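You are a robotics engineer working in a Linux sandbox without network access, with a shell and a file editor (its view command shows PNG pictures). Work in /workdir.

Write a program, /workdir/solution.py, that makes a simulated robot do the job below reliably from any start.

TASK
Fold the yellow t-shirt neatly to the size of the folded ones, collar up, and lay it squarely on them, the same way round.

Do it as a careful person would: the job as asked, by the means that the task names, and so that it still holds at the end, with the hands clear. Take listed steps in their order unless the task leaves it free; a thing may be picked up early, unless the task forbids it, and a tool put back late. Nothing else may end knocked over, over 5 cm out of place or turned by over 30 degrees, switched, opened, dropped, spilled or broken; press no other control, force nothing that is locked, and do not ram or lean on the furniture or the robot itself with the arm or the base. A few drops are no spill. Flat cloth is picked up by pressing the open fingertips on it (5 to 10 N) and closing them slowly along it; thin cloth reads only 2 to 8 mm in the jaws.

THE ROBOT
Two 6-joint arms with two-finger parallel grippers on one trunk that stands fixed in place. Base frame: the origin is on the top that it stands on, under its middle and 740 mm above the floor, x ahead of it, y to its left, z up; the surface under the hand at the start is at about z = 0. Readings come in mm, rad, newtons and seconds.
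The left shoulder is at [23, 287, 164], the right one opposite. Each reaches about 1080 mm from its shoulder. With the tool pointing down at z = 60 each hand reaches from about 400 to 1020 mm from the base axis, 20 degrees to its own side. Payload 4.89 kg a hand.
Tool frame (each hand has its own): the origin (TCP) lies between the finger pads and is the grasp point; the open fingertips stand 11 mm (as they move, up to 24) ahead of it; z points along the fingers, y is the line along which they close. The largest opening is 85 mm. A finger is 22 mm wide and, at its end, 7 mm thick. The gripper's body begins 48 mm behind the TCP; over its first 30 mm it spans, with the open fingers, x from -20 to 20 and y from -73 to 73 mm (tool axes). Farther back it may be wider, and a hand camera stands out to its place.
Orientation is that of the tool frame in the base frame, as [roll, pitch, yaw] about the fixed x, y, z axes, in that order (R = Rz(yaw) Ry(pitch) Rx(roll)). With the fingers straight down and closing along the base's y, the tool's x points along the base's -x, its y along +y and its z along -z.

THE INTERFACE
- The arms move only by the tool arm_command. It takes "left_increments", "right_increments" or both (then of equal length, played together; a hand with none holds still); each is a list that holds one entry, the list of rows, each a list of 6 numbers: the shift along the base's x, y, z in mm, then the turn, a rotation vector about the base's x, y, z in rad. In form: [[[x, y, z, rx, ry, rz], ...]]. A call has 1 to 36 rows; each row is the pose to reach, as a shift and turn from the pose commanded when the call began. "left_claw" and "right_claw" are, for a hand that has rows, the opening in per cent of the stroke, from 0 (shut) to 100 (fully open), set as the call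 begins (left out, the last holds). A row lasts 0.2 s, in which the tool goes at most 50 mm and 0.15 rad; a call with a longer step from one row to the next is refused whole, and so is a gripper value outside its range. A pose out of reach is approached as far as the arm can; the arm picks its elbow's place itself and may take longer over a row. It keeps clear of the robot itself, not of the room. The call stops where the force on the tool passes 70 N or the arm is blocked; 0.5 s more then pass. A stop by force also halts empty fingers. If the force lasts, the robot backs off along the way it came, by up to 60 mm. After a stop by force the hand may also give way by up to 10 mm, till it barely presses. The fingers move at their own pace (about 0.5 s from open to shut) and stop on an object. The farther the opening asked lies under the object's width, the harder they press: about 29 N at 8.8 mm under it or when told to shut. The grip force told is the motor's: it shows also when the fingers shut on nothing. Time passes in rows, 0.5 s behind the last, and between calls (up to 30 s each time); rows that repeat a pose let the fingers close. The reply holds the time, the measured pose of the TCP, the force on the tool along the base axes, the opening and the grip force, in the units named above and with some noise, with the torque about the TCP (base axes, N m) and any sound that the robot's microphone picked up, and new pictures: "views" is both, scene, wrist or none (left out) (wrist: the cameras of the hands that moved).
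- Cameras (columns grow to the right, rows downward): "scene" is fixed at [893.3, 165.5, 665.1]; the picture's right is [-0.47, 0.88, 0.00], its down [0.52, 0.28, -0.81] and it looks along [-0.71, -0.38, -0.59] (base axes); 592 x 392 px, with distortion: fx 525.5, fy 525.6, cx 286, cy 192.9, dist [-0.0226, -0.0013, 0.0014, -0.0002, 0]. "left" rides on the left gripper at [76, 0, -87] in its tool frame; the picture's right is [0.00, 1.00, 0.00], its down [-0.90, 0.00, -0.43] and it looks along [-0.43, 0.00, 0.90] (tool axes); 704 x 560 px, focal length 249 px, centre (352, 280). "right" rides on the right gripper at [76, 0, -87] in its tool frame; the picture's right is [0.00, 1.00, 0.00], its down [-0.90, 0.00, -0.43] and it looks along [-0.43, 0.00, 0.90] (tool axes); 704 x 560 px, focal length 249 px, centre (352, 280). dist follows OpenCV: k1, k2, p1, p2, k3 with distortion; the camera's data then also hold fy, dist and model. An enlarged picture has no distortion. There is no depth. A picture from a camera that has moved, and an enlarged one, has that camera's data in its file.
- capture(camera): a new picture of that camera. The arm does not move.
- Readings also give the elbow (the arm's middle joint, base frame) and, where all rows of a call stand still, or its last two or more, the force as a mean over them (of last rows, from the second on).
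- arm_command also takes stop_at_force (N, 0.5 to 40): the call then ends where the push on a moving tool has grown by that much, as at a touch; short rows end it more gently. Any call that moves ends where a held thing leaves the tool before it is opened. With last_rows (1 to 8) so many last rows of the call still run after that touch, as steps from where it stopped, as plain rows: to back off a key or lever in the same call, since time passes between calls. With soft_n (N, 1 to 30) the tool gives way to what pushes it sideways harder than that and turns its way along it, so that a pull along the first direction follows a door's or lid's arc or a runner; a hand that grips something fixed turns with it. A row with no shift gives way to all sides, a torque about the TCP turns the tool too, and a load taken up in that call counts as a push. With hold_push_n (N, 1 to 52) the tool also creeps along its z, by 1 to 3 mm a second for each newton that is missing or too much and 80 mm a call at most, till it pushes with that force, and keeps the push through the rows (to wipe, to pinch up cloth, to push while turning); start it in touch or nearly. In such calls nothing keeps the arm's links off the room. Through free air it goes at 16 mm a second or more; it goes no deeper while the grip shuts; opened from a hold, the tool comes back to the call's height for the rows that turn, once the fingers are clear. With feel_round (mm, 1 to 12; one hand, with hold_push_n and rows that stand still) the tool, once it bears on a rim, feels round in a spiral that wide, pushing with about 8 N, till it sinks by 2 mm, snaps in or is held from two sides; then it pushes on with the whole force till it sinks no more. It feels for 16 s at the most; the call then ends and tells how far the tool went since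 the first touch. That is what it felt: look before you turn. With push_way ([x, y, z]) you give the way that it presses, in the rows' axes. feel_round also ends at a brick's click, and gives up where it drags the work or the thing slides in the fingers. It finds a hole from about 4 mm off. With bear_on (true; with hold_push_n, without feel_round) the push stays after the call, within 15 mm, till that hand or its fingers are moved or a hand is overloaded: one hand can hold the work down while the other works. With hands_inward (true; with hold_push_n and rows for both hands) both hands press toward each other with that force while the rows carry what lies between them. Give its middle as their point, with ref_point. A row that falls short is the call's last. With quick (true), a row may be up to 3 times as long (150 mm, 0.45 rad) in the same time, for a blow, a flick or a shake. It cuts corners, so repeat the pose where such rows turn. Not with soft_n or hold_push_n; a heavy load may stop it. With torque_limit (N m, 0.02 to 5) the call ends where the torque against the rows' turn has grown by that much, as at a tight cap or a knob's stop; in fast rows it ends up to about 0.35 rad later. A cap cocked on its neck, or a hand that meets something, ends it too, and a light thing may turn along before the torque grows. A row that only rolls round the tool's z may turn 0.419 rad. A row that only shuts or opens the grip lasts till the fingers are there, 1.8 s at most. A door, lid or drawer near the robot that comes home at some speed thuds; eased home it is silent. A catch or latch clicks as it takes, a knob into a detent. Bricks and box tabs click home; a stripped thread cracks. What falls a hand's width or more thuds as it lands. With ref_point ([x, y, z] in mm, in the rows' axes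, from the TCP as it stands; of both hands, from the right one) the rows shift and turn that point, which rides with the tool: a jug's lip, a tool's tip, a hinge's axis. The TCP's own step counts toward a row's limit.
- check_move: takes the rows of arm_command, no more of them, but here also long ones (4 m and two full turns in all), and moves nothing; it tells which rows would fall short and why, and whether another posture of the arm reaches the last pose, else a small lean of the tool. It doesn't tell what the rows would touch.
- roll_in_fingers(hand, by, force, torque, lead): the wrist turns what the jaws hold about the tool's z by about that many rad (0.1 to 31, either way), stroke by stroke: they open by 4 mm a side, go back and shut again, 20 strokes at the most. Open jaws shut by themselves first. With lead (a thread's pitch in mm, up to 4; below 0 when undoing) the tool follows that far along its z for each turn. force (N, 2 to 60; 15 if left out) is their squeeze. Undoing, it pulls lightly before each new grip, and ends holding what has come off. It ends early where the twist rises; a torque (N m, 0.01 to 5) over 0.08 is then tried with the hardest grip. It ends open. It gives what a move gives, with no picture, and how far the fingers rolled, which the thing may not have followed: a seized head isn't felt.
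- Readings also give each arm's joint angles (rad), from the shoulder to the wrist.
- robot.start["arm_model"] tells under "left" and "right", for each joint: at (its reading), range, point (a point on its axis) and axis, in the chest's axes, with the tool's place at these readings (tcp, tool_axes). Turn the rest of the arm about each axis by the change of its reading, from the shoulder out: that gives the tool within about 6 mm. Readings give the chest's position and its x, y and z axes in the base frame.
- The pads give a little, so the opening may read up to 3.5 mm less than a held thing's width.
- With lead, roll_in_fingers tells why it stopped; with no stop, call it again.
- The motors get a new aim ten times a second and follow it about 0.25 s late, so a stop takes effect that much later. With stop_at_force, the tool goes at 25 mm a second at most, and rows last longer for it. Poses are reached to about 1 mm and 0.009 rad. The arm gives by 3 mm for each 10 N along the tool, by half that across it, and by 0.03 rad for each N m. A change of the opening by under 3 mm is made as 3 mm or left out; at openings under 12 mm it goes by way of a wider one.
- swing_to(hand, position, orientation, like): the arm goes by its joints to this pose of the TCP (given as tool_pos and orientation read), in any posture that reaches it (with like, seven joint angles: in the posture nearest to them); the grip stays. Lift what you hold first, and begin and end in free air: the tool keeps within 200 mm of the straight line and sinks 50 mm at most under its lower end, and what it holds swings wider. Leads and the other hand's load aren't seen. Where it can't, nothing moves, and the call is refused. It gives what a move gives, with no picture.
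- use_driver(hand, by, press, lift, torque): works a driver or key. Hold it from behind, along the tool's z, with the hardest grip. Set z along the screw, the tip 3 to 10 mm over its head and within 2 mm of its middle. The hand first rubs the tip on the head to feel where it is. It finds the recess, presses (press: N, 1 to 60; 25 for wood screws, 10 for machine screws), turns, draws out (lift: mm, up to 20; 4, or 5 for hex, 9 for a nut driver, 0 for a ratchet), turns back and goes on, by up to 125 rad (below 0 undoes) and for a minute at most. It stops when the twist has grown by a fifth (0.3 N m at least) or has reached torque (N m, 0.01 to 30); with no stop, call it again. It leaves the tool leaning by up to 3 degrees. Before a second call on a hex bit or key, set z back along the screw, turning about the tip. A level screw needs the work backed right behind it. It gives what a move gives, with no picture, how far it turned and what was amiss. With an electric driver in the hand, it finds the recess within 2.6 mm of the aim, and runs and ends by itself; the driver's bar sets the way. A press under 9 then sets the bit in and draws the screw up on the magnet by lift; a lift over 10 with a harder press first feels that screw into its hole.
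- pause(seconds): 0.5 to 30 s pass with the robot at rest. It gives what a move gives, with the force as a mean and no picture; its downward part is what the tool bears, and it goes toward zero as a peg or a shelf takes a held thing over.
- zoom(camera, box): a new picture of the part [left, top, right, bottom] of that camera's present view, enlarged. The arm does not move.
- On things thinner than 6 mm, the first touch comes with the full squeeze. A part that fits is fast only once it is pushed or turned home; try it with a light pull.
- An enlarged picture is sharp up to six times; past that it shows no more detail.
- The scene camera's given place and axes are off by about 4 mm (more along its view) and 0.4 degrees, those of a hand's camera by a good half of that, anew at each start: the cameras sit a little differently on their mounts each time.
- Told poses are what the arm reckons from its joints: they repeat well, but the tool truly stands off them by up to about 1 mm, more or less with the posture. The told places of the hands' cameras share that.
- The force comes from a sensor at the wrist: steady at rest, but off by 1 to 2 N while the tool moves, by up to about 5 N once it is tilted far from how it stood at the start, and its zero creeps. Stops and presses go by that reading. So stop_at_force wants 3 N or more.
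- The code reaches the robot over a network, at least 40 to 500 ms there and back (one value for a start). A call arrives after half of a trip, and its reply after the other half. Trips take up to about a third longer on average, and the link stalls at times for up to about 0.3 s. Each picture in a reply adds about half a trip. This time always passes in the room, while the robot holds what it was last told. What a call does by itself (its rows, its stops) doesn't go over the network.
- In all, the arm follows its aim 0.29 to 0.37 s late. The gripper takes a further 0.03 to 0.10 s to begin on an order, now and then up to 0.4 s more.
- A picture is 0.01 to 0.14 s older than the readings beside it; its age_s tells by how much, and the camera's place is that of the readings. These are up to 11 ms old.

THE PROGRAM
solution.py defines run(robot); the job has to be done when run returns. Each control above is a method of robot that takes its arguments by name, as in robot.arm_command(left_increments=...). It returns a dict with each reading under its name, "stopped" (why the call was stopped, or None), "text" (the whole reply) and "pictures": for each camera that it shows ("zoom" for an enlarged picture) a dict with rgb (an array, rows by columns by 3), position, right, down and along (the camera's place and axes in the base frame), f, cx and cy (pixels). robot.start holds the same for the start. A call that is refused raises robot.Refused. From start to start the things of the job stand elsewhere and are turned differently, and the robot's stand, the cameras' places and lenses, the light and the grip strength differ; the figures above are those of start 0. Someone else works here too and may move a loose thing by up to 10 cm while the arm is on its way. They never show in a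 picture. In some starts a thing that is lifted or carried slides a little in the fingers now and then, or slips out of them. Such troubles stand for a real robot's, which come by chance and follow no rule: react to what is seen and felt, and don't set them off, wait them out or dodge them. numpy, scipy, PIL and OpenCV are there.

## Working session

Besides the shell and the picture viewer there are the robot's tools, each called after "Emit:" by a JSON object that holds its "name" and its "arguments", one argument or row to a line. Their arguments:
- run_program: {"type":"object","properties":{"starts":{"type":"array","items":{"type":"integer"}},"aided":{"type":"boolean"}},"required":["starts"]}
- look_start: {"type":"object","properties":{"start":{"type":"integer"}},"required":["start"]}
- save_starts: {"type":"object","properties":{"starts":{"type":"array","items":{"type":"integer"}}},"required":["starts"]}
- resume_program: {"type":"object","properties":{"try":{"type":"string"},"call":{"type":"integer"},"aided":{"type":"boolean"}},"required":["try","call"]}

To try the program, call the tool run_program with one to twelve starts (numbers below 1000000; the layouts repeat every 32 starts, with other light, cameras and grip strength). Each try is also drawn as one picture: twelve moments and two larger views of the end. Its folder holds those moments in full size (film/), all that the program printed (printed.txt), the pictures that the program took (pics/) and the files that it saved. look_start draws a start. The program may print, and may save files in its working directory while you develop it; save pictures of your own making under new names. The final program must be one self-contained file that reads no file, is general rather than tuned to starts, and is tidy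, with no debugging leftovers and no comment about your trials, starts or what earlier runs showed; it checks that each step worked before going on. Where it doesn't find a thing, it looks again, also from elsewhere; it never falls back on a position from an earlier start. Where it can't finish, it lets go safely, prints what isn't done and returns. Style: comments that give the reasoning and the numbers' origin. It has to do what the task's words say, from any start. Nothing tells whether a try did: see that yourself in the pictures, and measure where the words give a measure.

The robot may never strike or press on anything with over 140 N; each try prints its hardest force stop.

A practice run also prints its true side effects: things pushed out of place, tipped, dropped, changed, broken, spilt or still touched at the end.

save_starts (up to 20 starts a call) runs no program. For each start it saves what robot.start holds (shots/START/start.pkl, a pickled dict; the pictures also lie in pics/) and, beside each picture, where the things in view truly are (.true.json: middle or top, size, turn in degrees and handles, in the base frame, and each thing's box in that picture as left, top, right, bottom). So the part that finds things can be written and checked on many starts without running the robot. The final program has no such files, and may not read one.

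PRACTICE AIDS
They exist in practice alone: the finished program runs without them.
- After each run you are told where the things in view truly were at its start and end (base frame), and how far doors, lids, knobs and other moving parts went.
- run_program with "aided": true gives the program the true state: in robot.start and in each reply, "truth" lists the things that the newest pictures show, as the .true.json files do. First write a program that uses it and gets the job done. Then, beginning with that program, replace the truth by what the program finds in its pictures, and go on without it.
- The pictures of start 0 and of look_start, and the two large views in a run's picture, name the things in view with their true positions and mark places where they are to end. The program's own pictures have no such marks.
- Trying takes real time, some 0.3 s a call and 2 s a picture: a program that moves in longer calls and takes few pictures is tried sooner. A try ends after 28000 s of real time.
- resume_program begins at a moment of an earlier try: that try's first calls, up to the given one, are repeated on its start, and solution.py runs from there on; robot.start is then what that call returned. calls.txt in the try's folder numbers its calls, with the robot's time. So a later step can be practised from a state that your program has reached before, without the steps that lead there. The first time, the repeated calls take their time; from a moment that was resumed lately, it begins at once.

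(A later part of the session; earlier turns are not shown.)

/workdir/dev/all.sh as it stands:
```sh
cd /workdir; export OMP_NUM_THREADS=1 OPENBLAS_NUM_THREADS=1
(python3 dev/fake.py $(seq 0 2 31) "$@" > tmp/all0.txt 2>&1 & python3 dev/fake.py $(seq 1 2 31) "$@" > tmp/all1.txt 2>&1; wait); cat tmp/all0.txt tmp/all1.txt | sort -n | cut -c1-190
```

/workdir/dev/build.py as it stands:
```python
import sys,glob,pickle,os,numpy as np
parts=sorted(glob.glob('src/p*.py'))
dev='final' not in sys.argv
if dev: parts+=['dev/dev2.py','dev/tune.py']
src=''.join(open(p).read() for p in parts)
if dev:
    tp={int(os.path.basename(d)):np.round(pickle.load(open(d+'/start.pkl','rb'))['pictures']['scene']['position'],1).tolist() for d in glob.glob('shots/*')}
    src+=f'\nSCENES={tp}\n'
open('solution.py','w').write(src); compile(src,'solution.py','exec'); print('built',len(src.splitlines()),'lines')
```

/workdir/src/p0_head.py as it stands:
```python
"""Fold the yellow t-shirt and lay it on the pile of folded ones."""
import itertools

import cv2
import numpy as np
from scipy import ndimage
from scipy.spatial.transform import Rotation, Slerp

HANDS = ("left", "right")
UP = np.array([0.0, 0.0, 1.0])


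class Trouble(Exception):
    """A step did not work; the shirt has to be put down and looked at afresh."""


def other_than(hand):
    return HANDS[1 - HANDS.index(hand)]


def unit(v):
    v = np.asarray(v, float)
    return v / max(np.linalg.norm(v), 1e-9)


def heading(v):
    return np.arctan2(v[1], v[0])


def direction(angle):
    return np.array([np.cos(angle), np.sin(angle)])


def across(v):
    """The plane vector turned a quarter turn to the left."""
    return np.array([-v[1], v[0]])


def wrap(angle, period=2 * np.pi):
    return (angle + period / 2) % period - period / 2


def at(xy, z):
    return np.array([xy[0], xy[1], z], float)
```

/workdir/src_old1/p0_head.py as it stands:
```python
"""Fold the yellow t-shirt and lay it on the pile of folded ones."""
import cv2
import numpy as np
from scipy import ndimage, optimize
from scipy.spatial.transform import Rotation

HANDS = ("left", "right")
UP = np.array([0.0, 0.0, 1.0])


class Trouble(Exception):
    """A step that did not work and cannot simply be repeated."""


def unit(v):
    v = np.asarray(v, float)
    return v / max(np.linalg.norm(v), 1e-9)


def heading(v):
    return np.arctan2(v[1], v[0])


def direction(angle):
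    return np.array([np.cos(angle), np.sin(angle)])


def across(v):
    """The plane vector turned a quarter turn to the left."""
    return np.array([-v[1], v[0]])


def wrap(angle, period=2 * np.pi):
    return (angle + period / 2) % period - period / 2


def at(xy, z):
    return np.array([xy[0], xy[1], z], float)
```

```bash
cd /workdir; ls runs/020_start13 runs/020_start13/film; cat runs/020_start13/log.txt | cut -c1-220; cat runs/020_start13/printed.txt
```

```text
runs/020_start13:
calls.txt
film
film.png
log.txt
pics
printed.txt
solution.py

runs/020_start13/film:
00_0s.png
01_14s.png
02_33s.png
03_49s.png
04_66s.png
05_80s.png
06_97s.png
07_111s.png
08_135s.png
09_154s.png
10_171s.png
11_184s.png
variant 13 {'spreads': 5, 'misfit': 7, 'side_lean': 15, 'shoulder': 195, 'grip': (60, 36, 0, 44), 'hem': 56, 'over': 48, 'short': 5, 'end_lean': 30, 'widths': (168, 168), 'speed': 30, 'drag': 0, 'finish': 'S', 'fold': 23
  #1 arm_ 9r {'claw': 47} real 4/5 t 3.4 | l [435, 230, 524] F[0, 0, -1] o40.5 | r [436, -230, 524] F[-1, 0, 1] o40.5 
  #2 capt 0r {'camera': 'left'} real 2/7 t None 
  #3 capt 0r {'camera': 'right'} real 2/9 t None 
  #4 arm_ 7r {'claw': 47} real 5/15 t 8.1 | l [442, 295, 524] F[0, 0, 0] o40.5 | r [450, -340, 354] F[0, 0, 1] o40.5 
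  #5 zoom 0r {'camera': 'left'} real 2/17 t None 
@ room table=[[-220, -900], [556, 526]] pile=[370, 292] angle=5.2 size=[185, 225] cpu=2
@ goals n=51 best=[[14, 150, 343, -95], [14, 150, 343, -70], [21, 165, 337, -48]] cpu=5
  #6 arm_ 7r {'claw': 47} real 6/30 t 14.5 | l [436, 230, 524] F[0, 0, 0] o40.5 | r [436, -229, 524] F[0, 0, 1] o40.5 
  #7 capt 0r {'camera': 'left'} real 2/32 t None 
  #8 capt 0r {'camera': 'right'} real 2/34 t None 
  #9 arm_ 7r {'claw': 47} real 5/40 t 19.2 | l [450, 337, 354] F[0, 0, 0] o40.5 | r [376, -35, 524] F[0, 0, 0] o40.5 
  #10 zoom 0r {'camera': 'right'} real 1/41 t None 
@ spread score=230.5 area=34496.0 misfit=237.5 print=0.0 at=[570, 282] angle=66.6 cpu=7
  #11 arm_ 3r {'claw': 47} real 2/44 t 21.7 | l [450, 336, 354] F[0, -1, 0] o40.5 | r [373, -111, 524] F[0, 0, 0] o40.5 
  #12 zoom 0r {'camera': 'right'} real 2/46 t None 
  #13 arm_ 5r {'claw': 47} real 3/48 t 24.4 | l [450, 337, 353] F[0, -1, 0] o40.5 | r [373, 48, 524] F[1, 0, 1] o40.5 
  #14 zoom 0r {'camera': 'right'} real 1/50 t None 
@ tips tips=[[382, -146], [416, -24], [364, 56], [248, 64], [180, 28]] high=[35, 24, 35, 37, 29] pair=(1, 4) cpu=7
@ ends cost=0.0 twists=[0, 0] cpu=7
@ lay cost=0.4 angle=90.0 at=[345, -213] cpu=10
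  #15 arm_ 17r {'claw': 35} real 15/78 t 32.9 | l [194, 22, 64] F[0, 0, 0] o30.5 | r [401, -25, 64] F[1, 0, 1] o30.5 
  #16 arm_ 7r {} real 43/122 t 35.4 | l [194, 21, 28] F[-1, 1, 4] o30.5 | r [401, -25, 28] F[-1, 0, 4] o30.5 
  #17 arm_ 1r {'hold_push_n': 7, 'claw': 0} real 186/307 t 41.4 | l [194, 20, 28] F[1, 0, 8] o3.5 | r [401, -24, 28] F[-1, -2, 6] o4.3 
  #18 arm_ 31r {} real 149/456 t 48.9 | l [451, 162, 402] F[0, 0, 0] o3.2 | r [239, 158, 402] F[0, 0, 0] o4.1 
  #19 arm_ 20r {'stop_at_force': 3} real 80/536 t 54.0 | l [544, 163, 401] F[-2, 0, -1] o3.2 | r [151, 151, 399] F[1, 0, 0] o4.1 stopped in row 20 (left hand): the force on the tool changed by as much as was asked; the c
  #20 arm_ 19r {} real 77/614 t 59.0 | l [540, -214, 34] F[-2, 1, 0] o3.2 | r [155, -210, 34] F[1, 0, 1] o4.1 
  #21 arm_ 1r {'claw': 31} real 22/636 t 60.5 | l [540, -214, 34] F[0, 1, 0] o26.5 | r [155, -210, 34] F[-1, 0, 1] o25.9 
  #22 arm_ 18r {'claw': 47} real 22/658 t 65.3 | l [449, 337, 353] F[0, -1, 0] o40.5 | r [412, -40, 523] F[0, 0, 2] o40.0 
  #23 zoom 0r {'camera': 'right'} real 2/660 t None 
@ spread score=522.5 area=115008.0 misfit=0.6 print=0.0 at=[492, 12] angle=224.2 cpu=11
@ lay cost=0.4 angle=225.0 at=[468, 90] cpu=12
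  #24 arm_ 20r {'claw': 35} real 10/672 t 72.6 | l [295, 94, 41] F[0, 0, 0] o30.5 | r [557, -188, 41] F[-1, 1, 2] o30.0 
  #25 arm_ 3r {} real 12/684 t 74.2 | l [295, 94, 27] F[0, 0, 1] o30.5 | r [557, -188, 27] F[0, 1, 2] o30.0 
  #26 arm_ 1r {'hold_push_n': 7, 'claw': 0} real 105/789 t 80.3 | l [295, 93, 27] F[1, 1, 6] o4.3 | r [558, -188, 26] F[-1, 0, 6] o2.7 
  #27 arm_ 14r {} real 89/878 t 84.4 | l [6, -103, 370] F[0, 0, 0] o4.1 | r [285, -368, 367] F[0, 2, 1] o2.4 
  #28 arm_ 2r {'stop_at_force': 3} real 25/903 t 85.9 | l [-1, -96, 369] F[1, -2, 0] o4.1 | r [293, -376, 367] F[-2, 2, 1] o2.4 
  #29 arm_ 16r {} real 41/944 t 90.2 | l [258, 159, 34] F[0, -1, 0] o4.1 | r [539, -121, 34] F[-1, 0, 0] o2.4 
  #30 arm_ 1r {'claw': 31} real 14/957 t 91.6 | l [258, 160, 34] F[0, 0, 0] o25.9 | r [539, -121, 34] F[0, 0, 0] o26.5 
  #31 arm_ 19r {'claw': 47} real 14/971 t 96.5 | l [450, 336, 354] F[0, -1, 0] o40.0 | r [354, -91, 524] F[0, 0, 0] o40.5 
  #32 zoom 0r {'camera': 'right'} real 2/973 t None 
@ spread score=520.6 area=142840.0 misfit=1.4 print=0.0 at=[458, 79] angle=224.1 cpu=13
@ side side=1 spots=[[233, 105], [138, 399]] cpu=13
@ plan gap=18.5 cost=0.3 yaw=[[44, 44], [44, 44]] end=[[347, 42, 15], [202, -230, 15]] lean=[[-11, -10], [-14, -8]] cpu=13
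  #33 arm_ 20r {'claw': 31} real 8/981 t 102.8 | l [545, -162, 42] F[0, 0, 1] o25.9 | r [269, -295, 44] F[0, 0, 2] o26.5 
  #34 arm_ 3r {} real 9/990 t 104.4 | l [544, -163, 27] F[0, 0, 1] o25.9 | r [270, -295, 28] F[-1, 0, 1] o26.5 
  #35 arm_ 1r {'hold_push_n': 7, 'claw': 0} real 24/1014 t 106.5 | l [545, -163, 26] F[-1, 1, 6] o1.9 | r [271, -295, 27] F[-2, 0, 7] o2.4 
  #36 arm_ 16r {} real 82/1096 t 110.7 | l [342, 47, 35] F[0, 0, 1] o1.9 | r [198, -224, 37] F[1, 0, 2] o2.4 
  #37 arm_ 1r {'claw': 31} real 22/1118 t 112.2 | l [342, 47, 35] F[-1, 0, 0] o25.9 | r [198, -224, 37] F[1, 0, 1] o26.5 
  #38 arm_ 3r {} real 20/1138 t 113.9 | l [322, 69, 40] F[0, 0, 0] o25.9 | r [176, -203, 43] F[1, -1, 2] o26.5 
  #39 arm_ 14r {'claw': 47} real 7/1145 t 118.0 | l [452, 338, 355] F[0, 0, 0] o40.0 | r [372, -66, 523] F[-1, 0, 0] o40.5 
  #40 zoom 0r {'camera': 'right'} real 2/1147 t None 
@ neck misfit=1.0 shift=[4, 0] cpu=13
@ side side=1 spots=[] cpu=13
@ side side=-1 spots=[[229, 116], [136, 403]] cpu=13
@ plan gap=15.3 cost=0.5 yaw=[[43, 43], [43, 43]] end=[[409, -38, 22], [136, -169, 22]] lean=[[11, 10], [0, 16]] cpu=14
  #41 arm_ 15r {'claw': 31} real 6/1154 t 123.4 | l [225, 167, 43] F[0, 1, 0] o25.9 | r [71, -105, 44] F[0, -1, 1] o26.5 
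  #42 arm_ 3r {} real 13/1167 t 125.1 | l [225, 168, 29] F[0, 1, 1] o25.9 | r [72, -106, 28] F[0, 0, 1] o26.5 
  #43 arm_ 1r {'hold_push_n': 7, 'claw': 0} real 109/1276 t 131.1 | l [226, 168, 28] F[0, 1, 5] o2.7 | r [72, -105, 27] F[-1, 0, 8] o3.2 
  #44 arm_ 15r {} real 85/1362 t 135.2 | l [412, -44, 42] F[0, 1, 1] o2.7 | r [142, -169, 43] F[-1, -1, 2] o3.2 
  #45 arm_ 1r {'claw': 31} real 23/1385 t 136.7 | l [412, -43, 42] F[0, 1, 1] o25.7 | r [142, -169, 43] F[-1, 0, 1] o25.9 
  #46 arm_ 3r {} real 24/1409 t 138.5 | l [433, -65, 48] F[0, 0, 0] o25.7 | r [163, -191, 49] F[-1, 0, 1] o25.9 
  #47 arm_ 14r {'claw': 47} real 11/1420 t 142.4 | l [449, 336, 354] F[0, 0, 0] o40.8 | r [347, -48, 524] F[-1, -1, 0] o40.0 
  #48 zoom 0r {'camera': 'right'} real 2/1422 t None 
@ neck misfit=0.9 shift=[-6, 0] cpu=15
@ side side=-1 spots=[] cpu=15
  #49 arm_ 9r {'claw': 47} real 3/1426 t 146.2 | l [437, 292, 524] F[0, 0, 0] o40.8 | r [450, -340, 354] F[0, 0, 1] o40.0 
  #50 zoom 0r {'camera': 'left'} real 1/1427 t None 
@ strip length=429.1 widths=[[-78, 88], [-81, 88], [-84, 89], [-86, 89]] cpu=15
@ plan gap=18.3 cost=0.6 yaw=[[-46, -85], [134, 95]] end=[[295, 345, 66], [304, 226, 66]] lean=[[16, 0], [16, -28]] cpu=16
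  #51 arm_ 23r {'claw': 52} real 8/1436 t 153.8 | l [390, 98, 60] F[-1, 0, 0] o44.8 | r [474, 12, 59] F[0, 0, 1] o44.0 
  #52 arm_ 6r {'stop_at_force': 5} real 19/1455 t 156.2 | l [389, 98, 27] F[0, -1, 2] o44.8 | r [473, 11, 28] F[0, 0, 1] o44.0 
  #53 arm_ 3r {'hold_push_n': 8} real 34/1490 t 157.9 | l [389, 98, 26] F[-1, 1, 8] o44.8 | r [473, 11, 26] F[1, 0, 7] o44.3 
  #54 arm_ 1r {'hold_push_n': 7, 'claw': 0} real 66/1556 t 160.2 | l [390, 98, 28] F[0, 0, 8] o5.1 | r [473, 12, 28] F[0, 1, 8] o5.9 
  #55 arm_ 21r {} real 83/1639 t 165.6 | l [306, 344, 480] F[0, -2, 0] o4.3 | r [314, 223, 479] F[0, 1, -1] o5.7 
  #56 arm_ 2r {'views': 'both'} real 19/1658 t 167.0 | l [332, 345, 443] F[0, -1, 1] o4.3 | r [340, 224, 444] F[0, 0, 0] o5.7 
  #57 arm_ 12r {'views': 'both'} real 40/1698 t 171.1 | l [526, 362, 246] F[0, -1, 1] o4.3 | r [536, 242, 247] F[-1, 0, 0] o5.7 
  #58 arm_ 12r {} real 38/1736 t 175.1 | l [294, 338, 90] F[0, -2, 2] o4.3 | r [292, 219, 86] F[1, 1, 1] o5.1 
  #59 arm_ 1r {'claw': 31} real 16/1752 t 176.7 | l [294, 338, 90] F[0, -1, 1] o26.5 | r [292, 219, 86] F[0, 0, 0] o26.5 
  #60 arm_ 3r {} real 13/1766 t 178.4 | l [268, 337, 96] F[1, -1, 1] o26.5 | r [263, 216, 92] F[0, -1, 0] o26.5 
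  #61 arm_ 19r {'claw': 47} real 25/1790 t 183.4 | l [437, 291, 524] F[0, 0, 0] o40.5 | r [449, -340, 354] F[0, 0, 0] o40.5 
  #62 zoom 0r {'camera': 'left'} real 5/1795 t None 
@ result off=[9, -15, 15, -10] fill=78.7 print=784.0 cpu=17
```

View /workdir/start0/pics/000_scene.png

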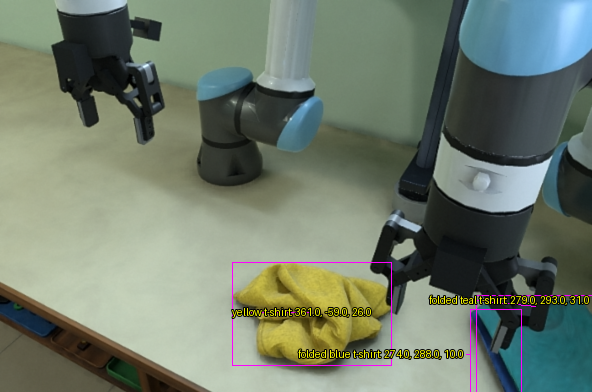

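View /workdir/runs/020_start13/film.png

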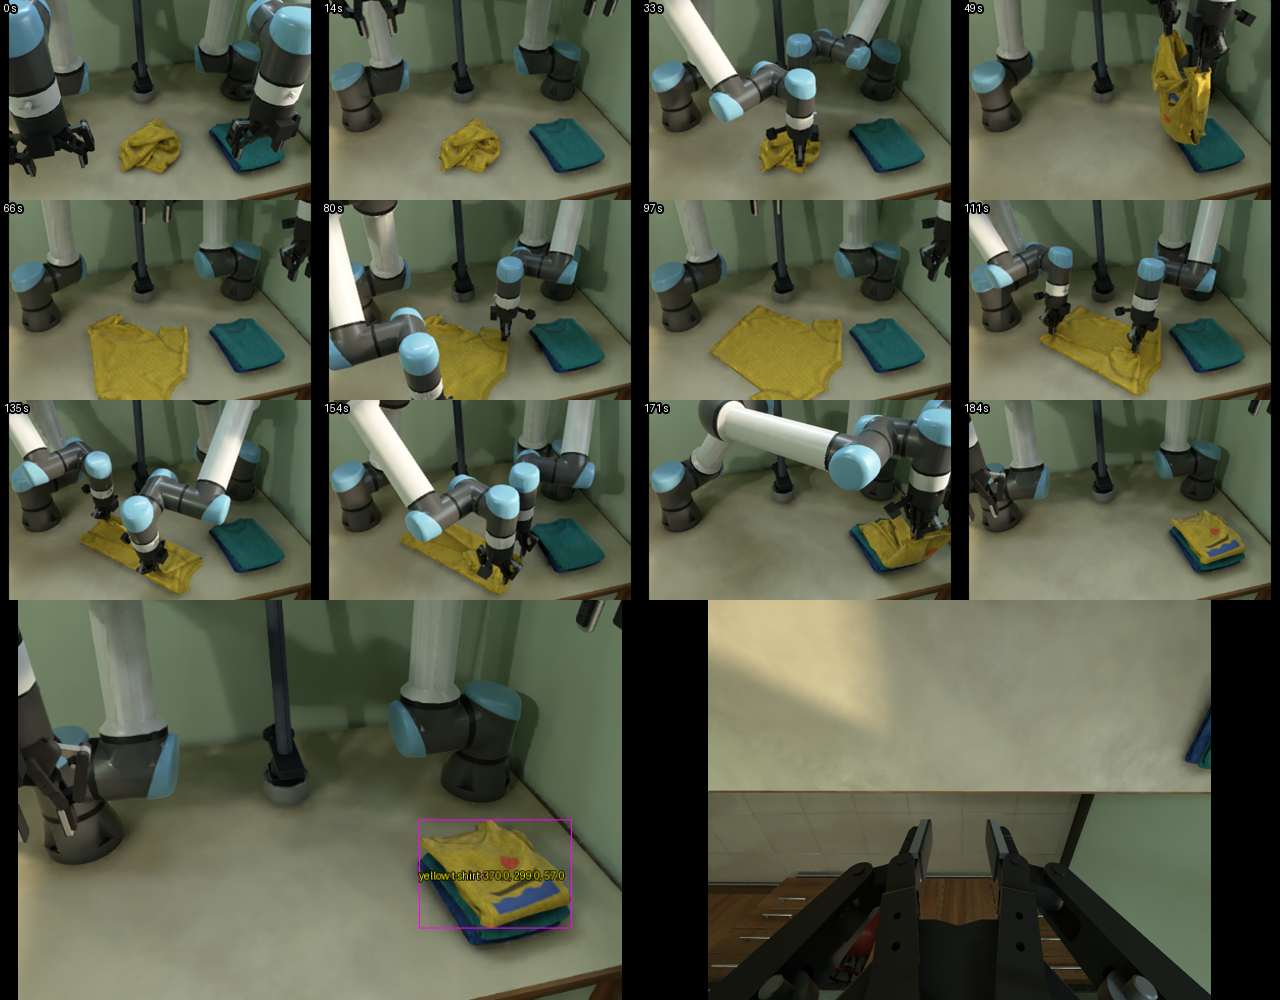

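```bash
cd /workdir; cat dev/util.py; python3 dev/landed.py left:-1,right:-1,zoom:-1 020:13 020:29 020:19 020:0 020:26 020:1; cat shots/0/pics/000_left.true.json | head -c 2500
```

```text
import numpy as np,cv2,json,glob,os
def load(path):
    path=path.replace('.png','')
    d=json.load(open(path+'.json')); d={k:(np.array(v) if isinstance(v,list) else v) for k,v in d.items()}
    d['rgb']=cv2.imread(path+'.png')[:,:,::-1].copy(); return d
def project(c,P):
    Q=np.asarray(P,float)-c['position']; z=Q@c['along']; z=np.where(z>1,z,np.nan); x=Q@c['right']/z; y=Q@c['down']/z
    if c.get('dist') is not None:
        k1,k2,p1,p2,k3=c['dist']; r2=x*x+y*y; r2=np.where(r2<1.5,r2,np.nan); g=1+k1*r2+k2*r2**2+k3*r2**3
        x,y=x*g+2*p1*x*y+p2*(r2+2*x*x),y*g+p1*(r2+2*y*y)+2*p2*x*y
    return np.stack([c['cx']+c['f']*x,c['cy']+c.get('fy',c['f'])*y],-1)
def ortho(c,x0,x1,y0,y1,res=2,z=0):
    X,Y=np.meshgrid(np.arange(x0,x1,res),np.arange(y0,y1,res),indexing='ij')
    uv=np.nan_to_num(project(c,np.stack([X,Y,0*X+z],-1)),nan=-99).astype(np.float32)
    return cv2.remap(c['rgb'],uv[...,0],uv[...,1],cv2.INTER_LINEAR)
def grid(im,x0,y0,res,step=100):
    im=im.copy()
    for x in range(int(np.ceil(x0/step))*step,int(x0+im.shape[0]*res),step):
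        r=int((x-x0)/res); cv2.line(im,(0,r),(8,r),(255,0,0),1); cv2.putText(im,str(x),(10,r+4),0,.35,(255,0,0),1)
        for y in range(int(np.ceil(y0/step))*step,int(y0+im.shape[1]*res),step): cv2.circle(im,(int((y-y0)/res),r),1,(255,0,0),-1)
    for y in range(int(np.ceil(y0/step))*step,int(y0+im.shape[1]*res),step):
        c=int((y-y0)/res); cv2.putText(im,str(y),(c-12,10),0,.33,(255,0,0),1)
    return im
def sheet(ims,cols,out,w=None,labels=None):
    if w: ims=[cv2.resize(i,(w,int(i.shape[0]*w/i.shape[1])),interpolation=cv2.INTER_AREA) for i in ims]
    H=max(i.shape[0] for i in ims); W=max(i.shape[1] for i in ims); n=len(ims); R=-(-n//cols)
    S=np.zeros((R*H,cols*W,3),np.uint8)
    for k,i in enumerate(ims):
        i=np.ascontiguousarray(i)
        if labels: cv2.putText(i,str(labels[k]),(3,i.shape[0]-6),0,.5,(255,255,255),3); cv2.putText(i,str(labels[k]),(3,i.shape[0]-6),0,.5,(200,0,0),1)
        S[k//cols*H:k//cols*H+i.shape[0],k%cols*W:k%cols*W+i.shape[1]]=i
    cv2.imwrite(out,S[:,:,::-1])
{"time_s": 0.0, "things": [{"name": "yellow t-shirt", "centre": [361.0, -59.0, 26.0], "corners": [[470.0, -102.0, 5.0], [429.0, 15.0, 31.0], [268.0, 38.0, 8.0], [320.0, -167.0, 8.0]], "top_z": 73.0, "own_corners": [[344.0, -52.0, 1.0], [374.0, -111.0, 1.0], [393.0, -149.0, 5.0], [300.0, 18.0, 1.0]], "lies_open": 0.24, "neck": [353.0, -174.0, 1.0], "box": [42, 0, 265, 166]}, {"name": "folded teal t-shirt", "centre": [279.0, 293.0, 31.0], "size": [189.0, 229.0, 21.0], "yaw": 122.0, "tilt": 0, "foot_top_z": [21.0, 42.0], "box": [421, 0, 620, 107]}, {"name": "folded blue t-shirt", "centre": [274.0, 288.0, 10.0], "size": [189.0, 229.0, 21.0], "yaw": 120.0, "tilt": 0, "foot_top_z": [-2.0, 22.0], "box": [406, 0, 461, 109]}]}
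```

View /workdir/tmp/a.png

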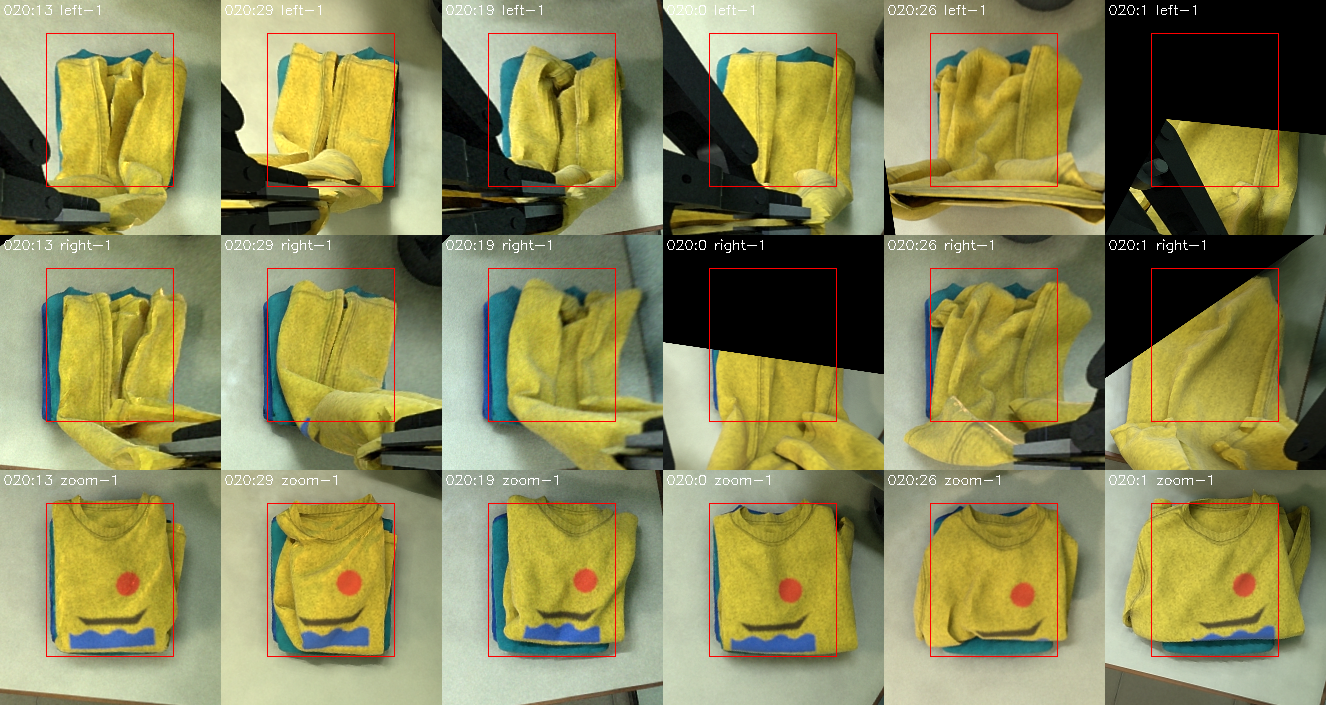

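```bash
cd /workdir; python3 dev/build.py; (bash dev/all.sh > tmp/all_out.txt 2>&1 &) ; for d in runs/017_* runs/020_*; do echo "$(basename $d) $(grep '^@ spread' $d/log.txt | tail -n +2 | sed -E 's/@ spread score=([0-9]+)\.[0-9] area=([0-9]+)[0-9]{3}\.0 misfit=([0-9.]+) print=([0-9]+).*/[\1 \2k \3 p\4]/' | tr '\n' ' ') $(grep -E '^@ (trouble|result)' $d/log.txt | head -1| cut -c1-70)"; done; python3 dev/mont.py 020 24,6,1,12 4,5,6,7 w=250 half=300 cols=4
```

```text
built 1358 lines
017_start0 @ spread area=117784.0 misfit=0.8 print=0.0 at=[492, 51] angle=221.6 cpu=6 @ spread area=138512.0 misfit=1.7 print=0.0 at=[455, 38] angle=227.6 cpu=8  @ result off=[11, -15, 77, -11] fill=66.0 print=872.0 cpu=12
017_start1 @ spread area=106880.0 misfit=4.7 print=0.0 at=[430, 1] angle=218.9 cpu=7  @ trouble why=a move went wrong: stopped in row 29 (left hand): the ar
017_start13 @ spread area=114124.0 misfit=0.8 print=0.0 at=[486, 20] angle=225.1 cpu=14 @ spread area=136256.0 misfit=0.8 print=0.0 at=[458, 57] angle=224.5 cpu=15  @ result off=[3, -17, 51, -5] fill=74.1 print=724.0 cpu=18
017_start15 @ spread area=114020.0 misfit=1.0 print=0.0 at=[493, 43] angle=220.1 cpu=7 @ spread area=139168.0 misfit=1.0 print=0.0 at=[391, 135] angle=241.1 cpu=9  @ result off=[-8, -12, -1, -3] fill=79.5 print=788.0 cpu=10
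017_start19 @ spread area=110096.0 misfit=1.0 print=0.0 at=[477, 47] angle=228.1 cpu=7 @ spread area=141604.0 misfit=1.2 print=0.0 at=[458, 51] angle=221.6 cpu=8  @ result off=[-13, -13, 45, -4] fill=82.4 print=3212.0 cpu=11
017_start21 @ spread area=108180.0 misfit=1.7 print=0.0 at=[420, 123] angle=235.9 cpu=9 @ spread area=135724.0 misfit=3.4 print=0.0 at=[404, 130] angle=239.7 cpu=11  @ trouble why=the shirt does not come to lie flat cpu=13
017_start24 @ spread area=96316.0 misfit=6.4 print=0.0 at=[436, -83] angle=224.0 cpu=11 @ spread area=107288.0 misfit=3.6 print=0.0 at=[262, -243] angle=95.4 cpu=12  @ trouble why=the shirt does not come to lie flat cpu=16
017_start26 @ spread area=110620.0 misfit=1.6 print=0.0 at=[482, -42] angle=225.4 cpu=6 @ spread area=136176.0 misfit=1.0 print=0.0 at=[518, -225] angle=147.5 cpu=8  @ result off=[-15, 1, 60, -22] fill=78.8 print=2356.0 cpu=11
017_start29 @ spread area=115908.0 misfit=1.0 print=0.0 at=[486, 18] angle=222.9 cpu=7 @ spread area=138864.0 misfit=1.9 print=0.0 at=[505, -33] angle=209.2 cpu=9  @ result off=[-37, 0, 30, -15] fill=85.0 print=2964.0 cpu=12
017_start7 @ spread area=112092.0 misfit=1.0 print=0.0 at=[496, -37] angle=223.2 cpu=6 @ spread area=134164.0 misfit=1.4 print=0.0 at=[510, -61] angle=207.3 cpu=8  @ result off=[3, -9, 41, -10] fill=78.7 print=640.0 cpu=10
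017_start8 @ spread area=113512.0 misfit=0.7 print=0.0 at=[423, 24] angle=225.5 cpu=5 @ spread area=135200.0 misfit=3.3 print=0.0 at=[402, 37] angle=225.8 cpu=8  @ trouble why=the shirt does not come to lie flat cpu=10
017_start9 @ spread area=115220.0 misfit=1.3 print=0.0 at=[499, 37] angle=223.1 cpu=6 @ spread area=137748.0 misfit=1.8 print=0.0 at=[511, -31] angle=210.3 cpu=9  @ result off=[8, -15, 51, 3] fill=70.8 print=772.0 cpu=13
020_start0 [481 114k 0.7 p0] [439 138k 1.9 p0]  @ result off=[7, -3, 89, -6] fill=63.9 print=828.0 cpu=17
020_start1 [506 109k 3.7 p0] [397 132k 2.1 p0]  @ result off=[-39, -15, 44, -25] fill=81.4 print=744.0 cpu=18
020_start12 [481 115k 0.8 p0] [493 142k 1.6 p0]  @ trouble why=a move went wrong: stopped in row 8 (left hand): the hel
020_start13 [522 115k 0.6 p0] [520 142k 1.4 p0]  @ result off=[9, -15, 15, -10] fill=78.7 print=784.0 cpu=17
020_start19 [497 111k 1.2 p0] [429 141k 1.9 p0]  @ result off=[21, -11, 29, -23] fill=79.7 print=796.0 cpu=17
020_start21 [452 114k 1.3 p0] [456 144k 1.1 p0]  @ result off=[9, -9, 45, -1] fill=83.2 print=3052.0 cpu=23
020_start24 [379 106k 4.1 p0] [275 114k 4.0 p0] [326 113k 3.9 p0] [278 109k 3.7 p0]  @ trouble why=the shirt does not come to lie flat cpu=33
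020_start26 [556 110k 1.1 p0] [398 141k 2.0 p0]  @ result off=[-23, 2, 28, -20] fill=81.8 print=840.0 cpu=16
020_start29 [549 112k 0.9 p0] [391 137k 1.6 p0]  @ result off=[10, -10, 1, -3] fill=75.0 print=920.0 cpu=17
020_start31 [478 112k 0.9 p0] [443 142k 1.0 p0]  @ result off=[-9, -9, 37, -4] fill=70.7 print=828.0 cpu=21
020_start6 [471 112k 1.0 p0] [253 125k 4.2 p0] [266 135k 3.5 p0] [301 118k 4.2 p0]  @ trouble why=the shirt does not come to lie flat cpu=18
020_start9 [495 112k 0.8 p0] [493 137k 1.2 p0]  @ result off=[1, -17, 81, -32] fill=68.9 print=792.0 cpu=23
```

View /workdir/tmp/a.png

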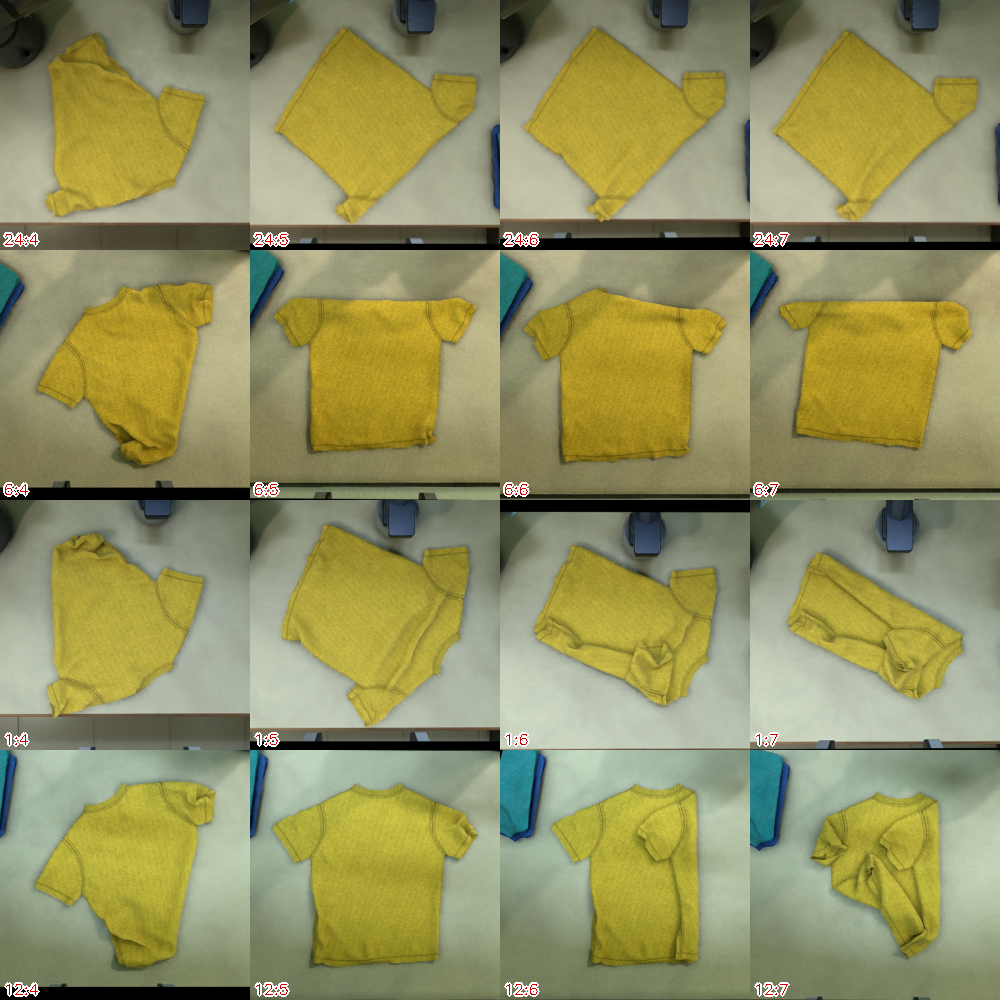

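```bash
cd /workdir; for d in runs/017_start{1,24,21,8,13} runs/020_start{1,24,31,13,26,6,12}; do echo "== $d $(grep -m1 '^@ lay' $d/log.txt)"; grep -m1 -A1 "stop_at_force': 3" $d/log.txt | sed -E 's/ real [0-9/]+//; s/F\[[^]]*\]//g' | cut -c1-130; done; python3 dev/mont.py 020 0,9,13,19,21,26,29,31,1,24,6,12 4 w=240 half=280 cols=6
```

```text
== runs/017_start1 @ lay cost=0.5 angle=90.0 at=[295, -213] cpu=6
  #19 arm_ 20r {'stop_at_force': 3} t 45.1 | l [486, 162, 402]  o2.9 | r [103, 154, 400]  o4.8 stopped in row 18 (right hand): the
  #20 arm_ 19r {} t 49.8 | l [482, -213, 34]  o2.9 | r [105, -207, 33]  o4.8 
== runs/017_start24 @ lay cost=1.2 angle=90.0 at=[299, -288] cpu=10
  #19 arm_ 18r {'stop_at_force': 3} t 50.3 | l [504, 87, 402]  o3.1 | r [94, 86, 402]  o2.3 stopped in row 18 (right hand): the fo
  #20 arm_ 19r {} t 55.2 | l [500, -288, 34]  o3.1 | r [98, -275, 30]  o2.3 
== runs/017_start21 @ lay cost=0.6 angle=105.0 at=[356, -133] cpu=8
  #19 arm_ 18r {'stop_at_force': 3} t 40.9 | l [443, 278, 402]  o2.1 | r [74, 175, 401]  o3.9 stopped in row 17 (right hand): the 
  #20 arm_ 19r {} t 45.5 | l [539, -84, 34]  o2.1 | r [175, -181, 34]  o3.9 
== runs/017_start8 @ lay cost=0.5 angle=90.0 at=[293, -213] cpu=5
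  #19 arm_ 18r {'stop_at_force': 3} t 34.8 | l [488, 163, 400]  o2.8 | r [98, 152, 401]  o3.9 stopped in row 17 (left hand): the f
  #20 arm_ 19r {} t 39.4 | l [484, -213, 35]  o2.8 | r [98, -207, 33]  o3.9 
== runs/017_start13 @ lay cost=0.6 angle=90.0 at=[345, -213] cpu=13
  #19 arm_ 18r {'stop_at_force': 3} t 57.1 | l [545, 167, 401]  o3.2 | r [147, 156, 400]  o4.1 stopped in row 18 (left hand): the 
  #20 arm_ 19r {} t 62.0 | l [541, -213, 35]  o2.7 | r [154, -210, 34]  o4.1 
== runs/020_start1 @ lay cost=0.5 angle=90.0 at=[293, -213] cpu=8
  #19 arm_ 18r {'stop_at_force': 3} t 43.7 | l [486, 161, 403]  o2.9 | r [108, 156, 399]  o4.0 stopped in row 17 (right hand): the
  #20 arm_ 19r {} t 48.4 | l [483, -213, 34]  o2.4 | r [100, -208, 33]  o4.0 
== runs/020_start24 @ lay cost=1.2 angle=90.0 at=[299, -288] cpu=15
  #19 arm_ 18r {'stop_at_force': 3} t 54.5 | l [497, 88, 403]  o3.1 | r [103, 86, 401]  o2.7 stopped in row 17 (right hand): the f
  #20 arm_ 19r {} t 59.4 | l [492, -288, 34]  o3.1 | r [105, -275, 32]  o2.7 
== runs/020_start31 @ lay cost=0.4 angle=90.0 at=[299, -213] cpu=7
  #19 arm_ 20r {'stop_at_force': 3} t 41.4 | l [493, 163, 400]  o3.3 | r [105, 150, 399]  o3.6 stopped in row 19 (right hand): the
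  #20 arm_ 19r {} t 45.9 | l [489, -213, 35]  o3.3 | r [112, -206, 33]  o3.6 
== runs/020_start13 @ lay cost=0.4 angle=90.0 at=[345, -213] cpu=10
  #19 arm_ 20r {'stop_at_force': 3} t 54.0 | l [544, 163, 401]  o3.2 | r [151, 151, 399]  o4.1 stopped in row 20 (left hand): the 
  #20 arm_ 19r {} t 59.0 | l [540, -214, 34]  o3.2 | r [155, -210, 34]  o4.1 
== runs/020_start26 @ lay cost=0.6 angle=90.0 at=[347, -263] cpu=8
  #19 arm_ 18r {'stop_at_force': 3} t 43.2 | l [544, 113, 401]  o4.1 | r [148, 110, 401]  o3.7 stopped in row 18 (right hand): the
  #20 arm_ 19r {} t 47.8 | l [543, -263, 34]  o3.7 | r [156, -254, 33]  o3.7 
== runs/020_start6 @ lay cost=0.6 angle=255.0 at=[435, 259] cpu=10
  #19 arm_ 18r {'stop_at_force': 3} t 44.9 | l [530, -148, 400]  o3.6 | r [161, -46, 394]  o3.3 stopped in row 17 (left hand): the
  #20 arm_ 21r {} t 49.8 | l [618, 210, 34]  o3.6 | r [254, 305, 34]  o3.3 
== runs/020_start12 @ lay cost=0.6 angle=255.0 at=[435, 259] cpu=15
  #19 arm_ 18r {'stop_at_force': 3} t 52.0 | l [531, -149, 402]  o3.1 | r [162, -44, 394]  o3.6 stopped in row 17 (left hand): the
  #20 arm_ 20r {} t 56.9 | l [618, 210, 35]  o2.8 | r [255, 305, 33]  o3.1 
```

View /workdir/tmp/a.png

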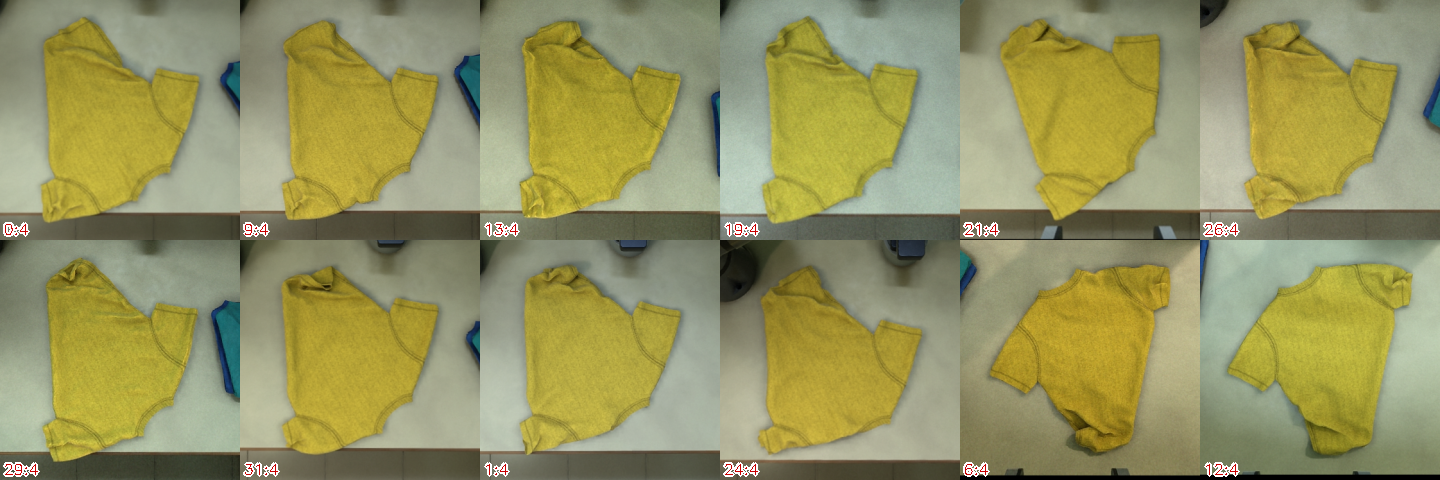

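```bash
cd /workdir; sleep 200; cat tmp/all_out.txt; for k in $(seq 0 31); do echo "$k $(grep -m1 '^@ room' tmp/f$k/log.txt | cut -c8-100) | $(grep -m1 '^@ goals' tmp/f$k/log.txt | cut -c9-50)"; done
```

```text
0 table=[[-220, -900], [558, 524]] pile=[279, 293] angle=32.0 size=[184, 221] cpu=2 | n=43 best=[[14, 180, 345, -25], [26, 180, 
1 table=[[-220, -900], [510, 574]] pile=[338, 373] angle=14.0 size=[184, 221] cpu=2 | n=39 best=[[14, 240, 253, -33], [21, 240, 
2 table=[[-220, -900], [558, 624]] pile=[298, 342] angle=330.0 size=[184, 221] cpu=2 | n=30 best=[[28, 105, 294, -66], [28, 180, 
3 table=[[-220, -900], [510, 674]] pile=[273, 549] angle=357.1 size=[184, 222] cpu=2 | n=72 best=[[19, 120, 253, 33], [21, 120, 2
4 table=[[-220, -900], [510, 574]] pile=[299, 330] angle=360.0 size=[182, 220] cpu=2 | n=36 best=[[21, 240, 253, -33], [28, 225, 
5 table=[[-220, -900], [510, 774]] pile=[284, 553] angle=9.0 size=[184, 221] cpu=2 | n=71 best=[[14, 240, 253, -33], [17, 240, 
6 table=[[-220, -520], [730, 900]] pile=[256, -247] angle=149.0 size=[184, 220] cpu=2 | n=71 best=[[0, 0, 409, 100], [0, 315, 406,
7 table=[[-220, -900], [558, 524]] pile=[412, 228] angle=8.0 size=[184, 222] cpu=2 | n=26 best=[[28, 225, 324, -131], [35, 210,
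8 table=[[-220, -900], [510, 524]] pile=[287, 251] angle=355.0 size=[184, 222] cpu=2 | n=6 best=[[42, 150, 297, -195], [89, 150, 
9 table=[[-220, -900], [558, 524]] pile=[276, 277] angle=25.0 size=[184, 222] cpu=1 | n=13 best=[[74, 285, 334, -184], [79, 135,
10 table=[[-220, -900], [558, 624]] pile=[323, 428] angle=330.9 size=[184, 221] cpu=2 | n=99 best=[[0, 180, 345, 0], [7, 105, 294,
11 table=[[-220, -900], [510, 574]] pile=[303, 441] angle=7.9 size=[185, 221] cpu=2 | n=22 best=[[34, 255, 246, 16], [39, 255, 2
12 table=[[-220, -520], [734, 900]] pile=[229, -243] angle=170.0 size=[184, 221] cpu=2 | n=79 best=[[0, 0, 409, 100], [0, 315, 406,
13 table=[[-220, -900], [558, 524]] pile=[372, 292] angle=6.0 size=[184, 221] cpu=2 | n=52 best=[[14, 150, 345, -95], [14, 150, 
14 table=[[-220, -900], [460, 624]] pile=[306, 479] angle=11.0 size=[185, 222] cpu=2 | n=7 best=[[49, 150, 247, -195], [49, 225, 
15 table=[[-220, -900], [558, 524]] pile=[299, 351] angle=11.0 size=[184, 221] cpu=2 | n=80 best=[[0, 180, 345, 0], [7, 180, 345,
16 table=[[-220, -900], [510, 774]] pile=[313, 523] angle=331.1 size=[184, 221] cpu=2 | n=67 best=[[7, 105, 246, -16], [14, 105, 2
17 table=[[-220, -900], [510, 574]] pile=[280, 324] angle=12.0 size=[184, 222] cpu=2 | n=12 best=[[42, 150, 297, -195], [45, 105,
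18 table=[[-220, -900], [558, 624]] pile=[321, 408] angle=17.8 size=[185, 221] cpu=2 | n=57 best=[[7, 180, 345, 0], [14, 240, 301
19 table=[[-220, -900], [558, 524]] pile=[371, 338] angle=350.0 size=[184, 221] cpu=2 | n=72 best=[[7, 150, 345, -70], [14, 150, 3
20 table=[[-220, -900], [460, 724]] pile=[244, 601] angle=3.9 size=[184, 221] cpu=2 | n=2 best=[[93, 210, 247, 170], [94, 150, 2
21 table=[[-220, -900], [558, 524]] pile=[317, 385] angle=5.0 size=[184, 221] cpu=2 | n=100 best=[[7, 150, 345, -70], [14, 150, 
22 table=[[-220, -900], [558, 624]] pile=[313, 344] angle=4.1 size=[185, 221] cpu=2 | n=45 best=[[18, 240, 301, -8], [28, 180, 3
23 table=[[-220, -900], [510, 876]] pile=[238, 646] angle=331.1 size=[184, 221] cpu=2 | n=26 best=[[14, 105, 246, -41], [21, 105, 
24 table=[[-220, -900], [510, 524]] pile=[365, 287] angle=2.0 size=[184, 220] cpu=2 | n=28 best=[[28, 150, 297, -220], [42, 150,
25 table=[[-220, -900], [510, 574]] pile=[335, 285] angle=341.1 size=[184, 222] cpu=2 | n=7 best=[[42, 150, 297, -195], [89, 150, 
26 table=[[-220, -900], [558, 524]] pile=[282, 238] angle=337.0 size=[184, 222] cpu=2 | n=20 best=[[36, 210, 345, -155], [42, 225,
27 table=[[-220, -900], [558, 624]] pile=[283, 334] angle=344.1 size=[184, 222] cpu=2 | n=31 best=[[28, 180, 345, -25], [34, 105, 
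28 table=[[-220, -900], [510, 524]] pile=[352, 281] angle=5.0 size=[185, 222] cpu=2 | n=8 best=[[42, 150, 297, -195], [89, 150, 
29 table=[[-220, -900], [558, 524]] pile=[306, 251] angle=11.1 size=[184, 222] cpu=2 | n=33 best=[[35, 210, 345, -155], [35, 210,
30 table=[[-220, -900], [558, 724]] pile=[354, 528] angle=336.0 size=[184, 221] cpu=2 | n=66 best=[[7, 180, 345, 0], [14, 105, 294
31 table=[[-220, -900], [510, 574]] pile=[289, 305] angle=26.6 size=[184, 222] cpu=2 | n=8 best=[[46, 150, 297, -195], [74, 180, 
```

```bash
cd /workdir; sleep 60; cat tmp/all_out.txt; cat dev/why.py; which gcc cc g++ clang; python3 -c "import numba" 
```

```text
# why is a plan refused: prints per-point gaps of the last best_plan call that failed
import sys,os; sys.path.insert(0,'/workdir/dev')
import numpy as np, fake, io, contextlib
src=open('/workdir/solution.py').read(); os.chdir('/workdir/tmp')
g={}; exec(compile(src,'solution.py','exec'),g)
for a in sys.argv[2:]: g['TUNE'].update(eval('dict('+a+')'))
H=g['Hands']; bp=H.best_plan
def parts(pl,h,p,o):
    arm=pl.arms[h]; A=g['Arm']; c,room=arm.balls(p.tip[None],p.axes()[None],p.yaw); bg=g['ball_gap']; M=g['MAST']
    mv=c[:,A.NAMES!='base']; r=A.RADII[A.NAMES!='base',None]; up=~np.isin(A.NAMES,('base','fingers')); ou=A.HAND|(A.NAMES=='wrist2')
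    d=dict(reach=room[0],wall=min((mv[:,:,:2]-r-pl.walls[0]).min(),(pl.walls[1]-r-mv[:,:,:2]).min()),table=(c[:,up,2]-A.RADII[up]).min(),mast=bg(c,A.RADII,M[None,:,:3],M[:,3])[0],other=bg(c,A.GUARDED,o,A.GUARDED)[0],own=bg(c[:,ou],A.RADII[ou],c[:,A.ROOT],A.RADII[A.ROOT])[0]-32)
    return ' '.join(f'{k}={v:.0f}' for k,v in d.items() if v<16)
def best_plan(self,options,together=()):
    options=list(options); plans=[]; pl=self.plan
    def spy(*a): plans.append(pl(*a)); return plans[-1]
    self.plan=spy; p=bp(self,options,together); del self.plan
    if p is None and sys._getframe(1).f_code.co_name!='lay_out':
        print('FAILED in',sys._getframe(1).f_code.co_name,'options',len(options),'gaps',[round(q.gap) for q in plans],'pile',np.round(JOB[0].room.pile.centre),round(np.degrees(JOB[0].room.pile.frame.angle)),'walls',self.planner.walls.tolist())
        if plans:
            q=max(plans,key=lambda q:q.gap); hs=list(q.ways)
            for i in range(len(q.ways[hs[0]])):
                P={h:(q.ways[h][i] if h in hs else self.pose(h)) for h in g['HANDS']}
                t=[parts(self.planner,h,P[h],self.planner.balls(g['other_than'](h),P[g['other_than'](h)])) for h in hs]
                if any(t): print('  ',i,q.given.index(i)-1 if i in q.given else '',*[f"{h[0]} {np.round(P[h].tip).astype(int).tolist()} y{np.degrees(P[h].yaw):.0f} l{np.round(np.degrees(P[h].lean)).astype(int).tolist()} {x} |" for h,x in zip(hs,t)])
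        else:
            for ways in options:
                for h,w in ways.items():
                    for turn in (-1,0,1,2,-2): print('  ',h,turn,round(np.degrees(w[0].yaw)+180*turn),[round(self.planner.gaps(h,g['Pose'](p.tip,p.yaw+np.pi*turn,p.lean,p.wish)).max()) for p in w])
    return p
H.best_plan=best_plan
JOB=[]; ji=g['Job'].__init__
def init(s,r): ji(s,r); JOB.append(s)
g['Job'].__init__=init
g['run'](fake.Fake(int(sys.argv[1]),g))which: no gcc in (/usr/local/sbin:/usr/local/bin:/usr/sbin:/usr/bin:/sbin:/bin)
which: no cc in (/usr/local/sbin:/usr/local/bin:/usr/sbin:/usr/bin:/sbin:/bin)
which: no g++ in (/usr/local/sbin:/usr/local/bin:/usr/sbin:/usr/bin:/sbin:/bin)
which: no clang in (/usr/local/sbin:/usr/local/bin:/usr/sbin:/usr/bin:/sbin:/bin)
Traceback (most recent call last):
  File "<string>", line 1, in <module>
    import numba
ModuleNotFoundError: No module named 'numba'
```

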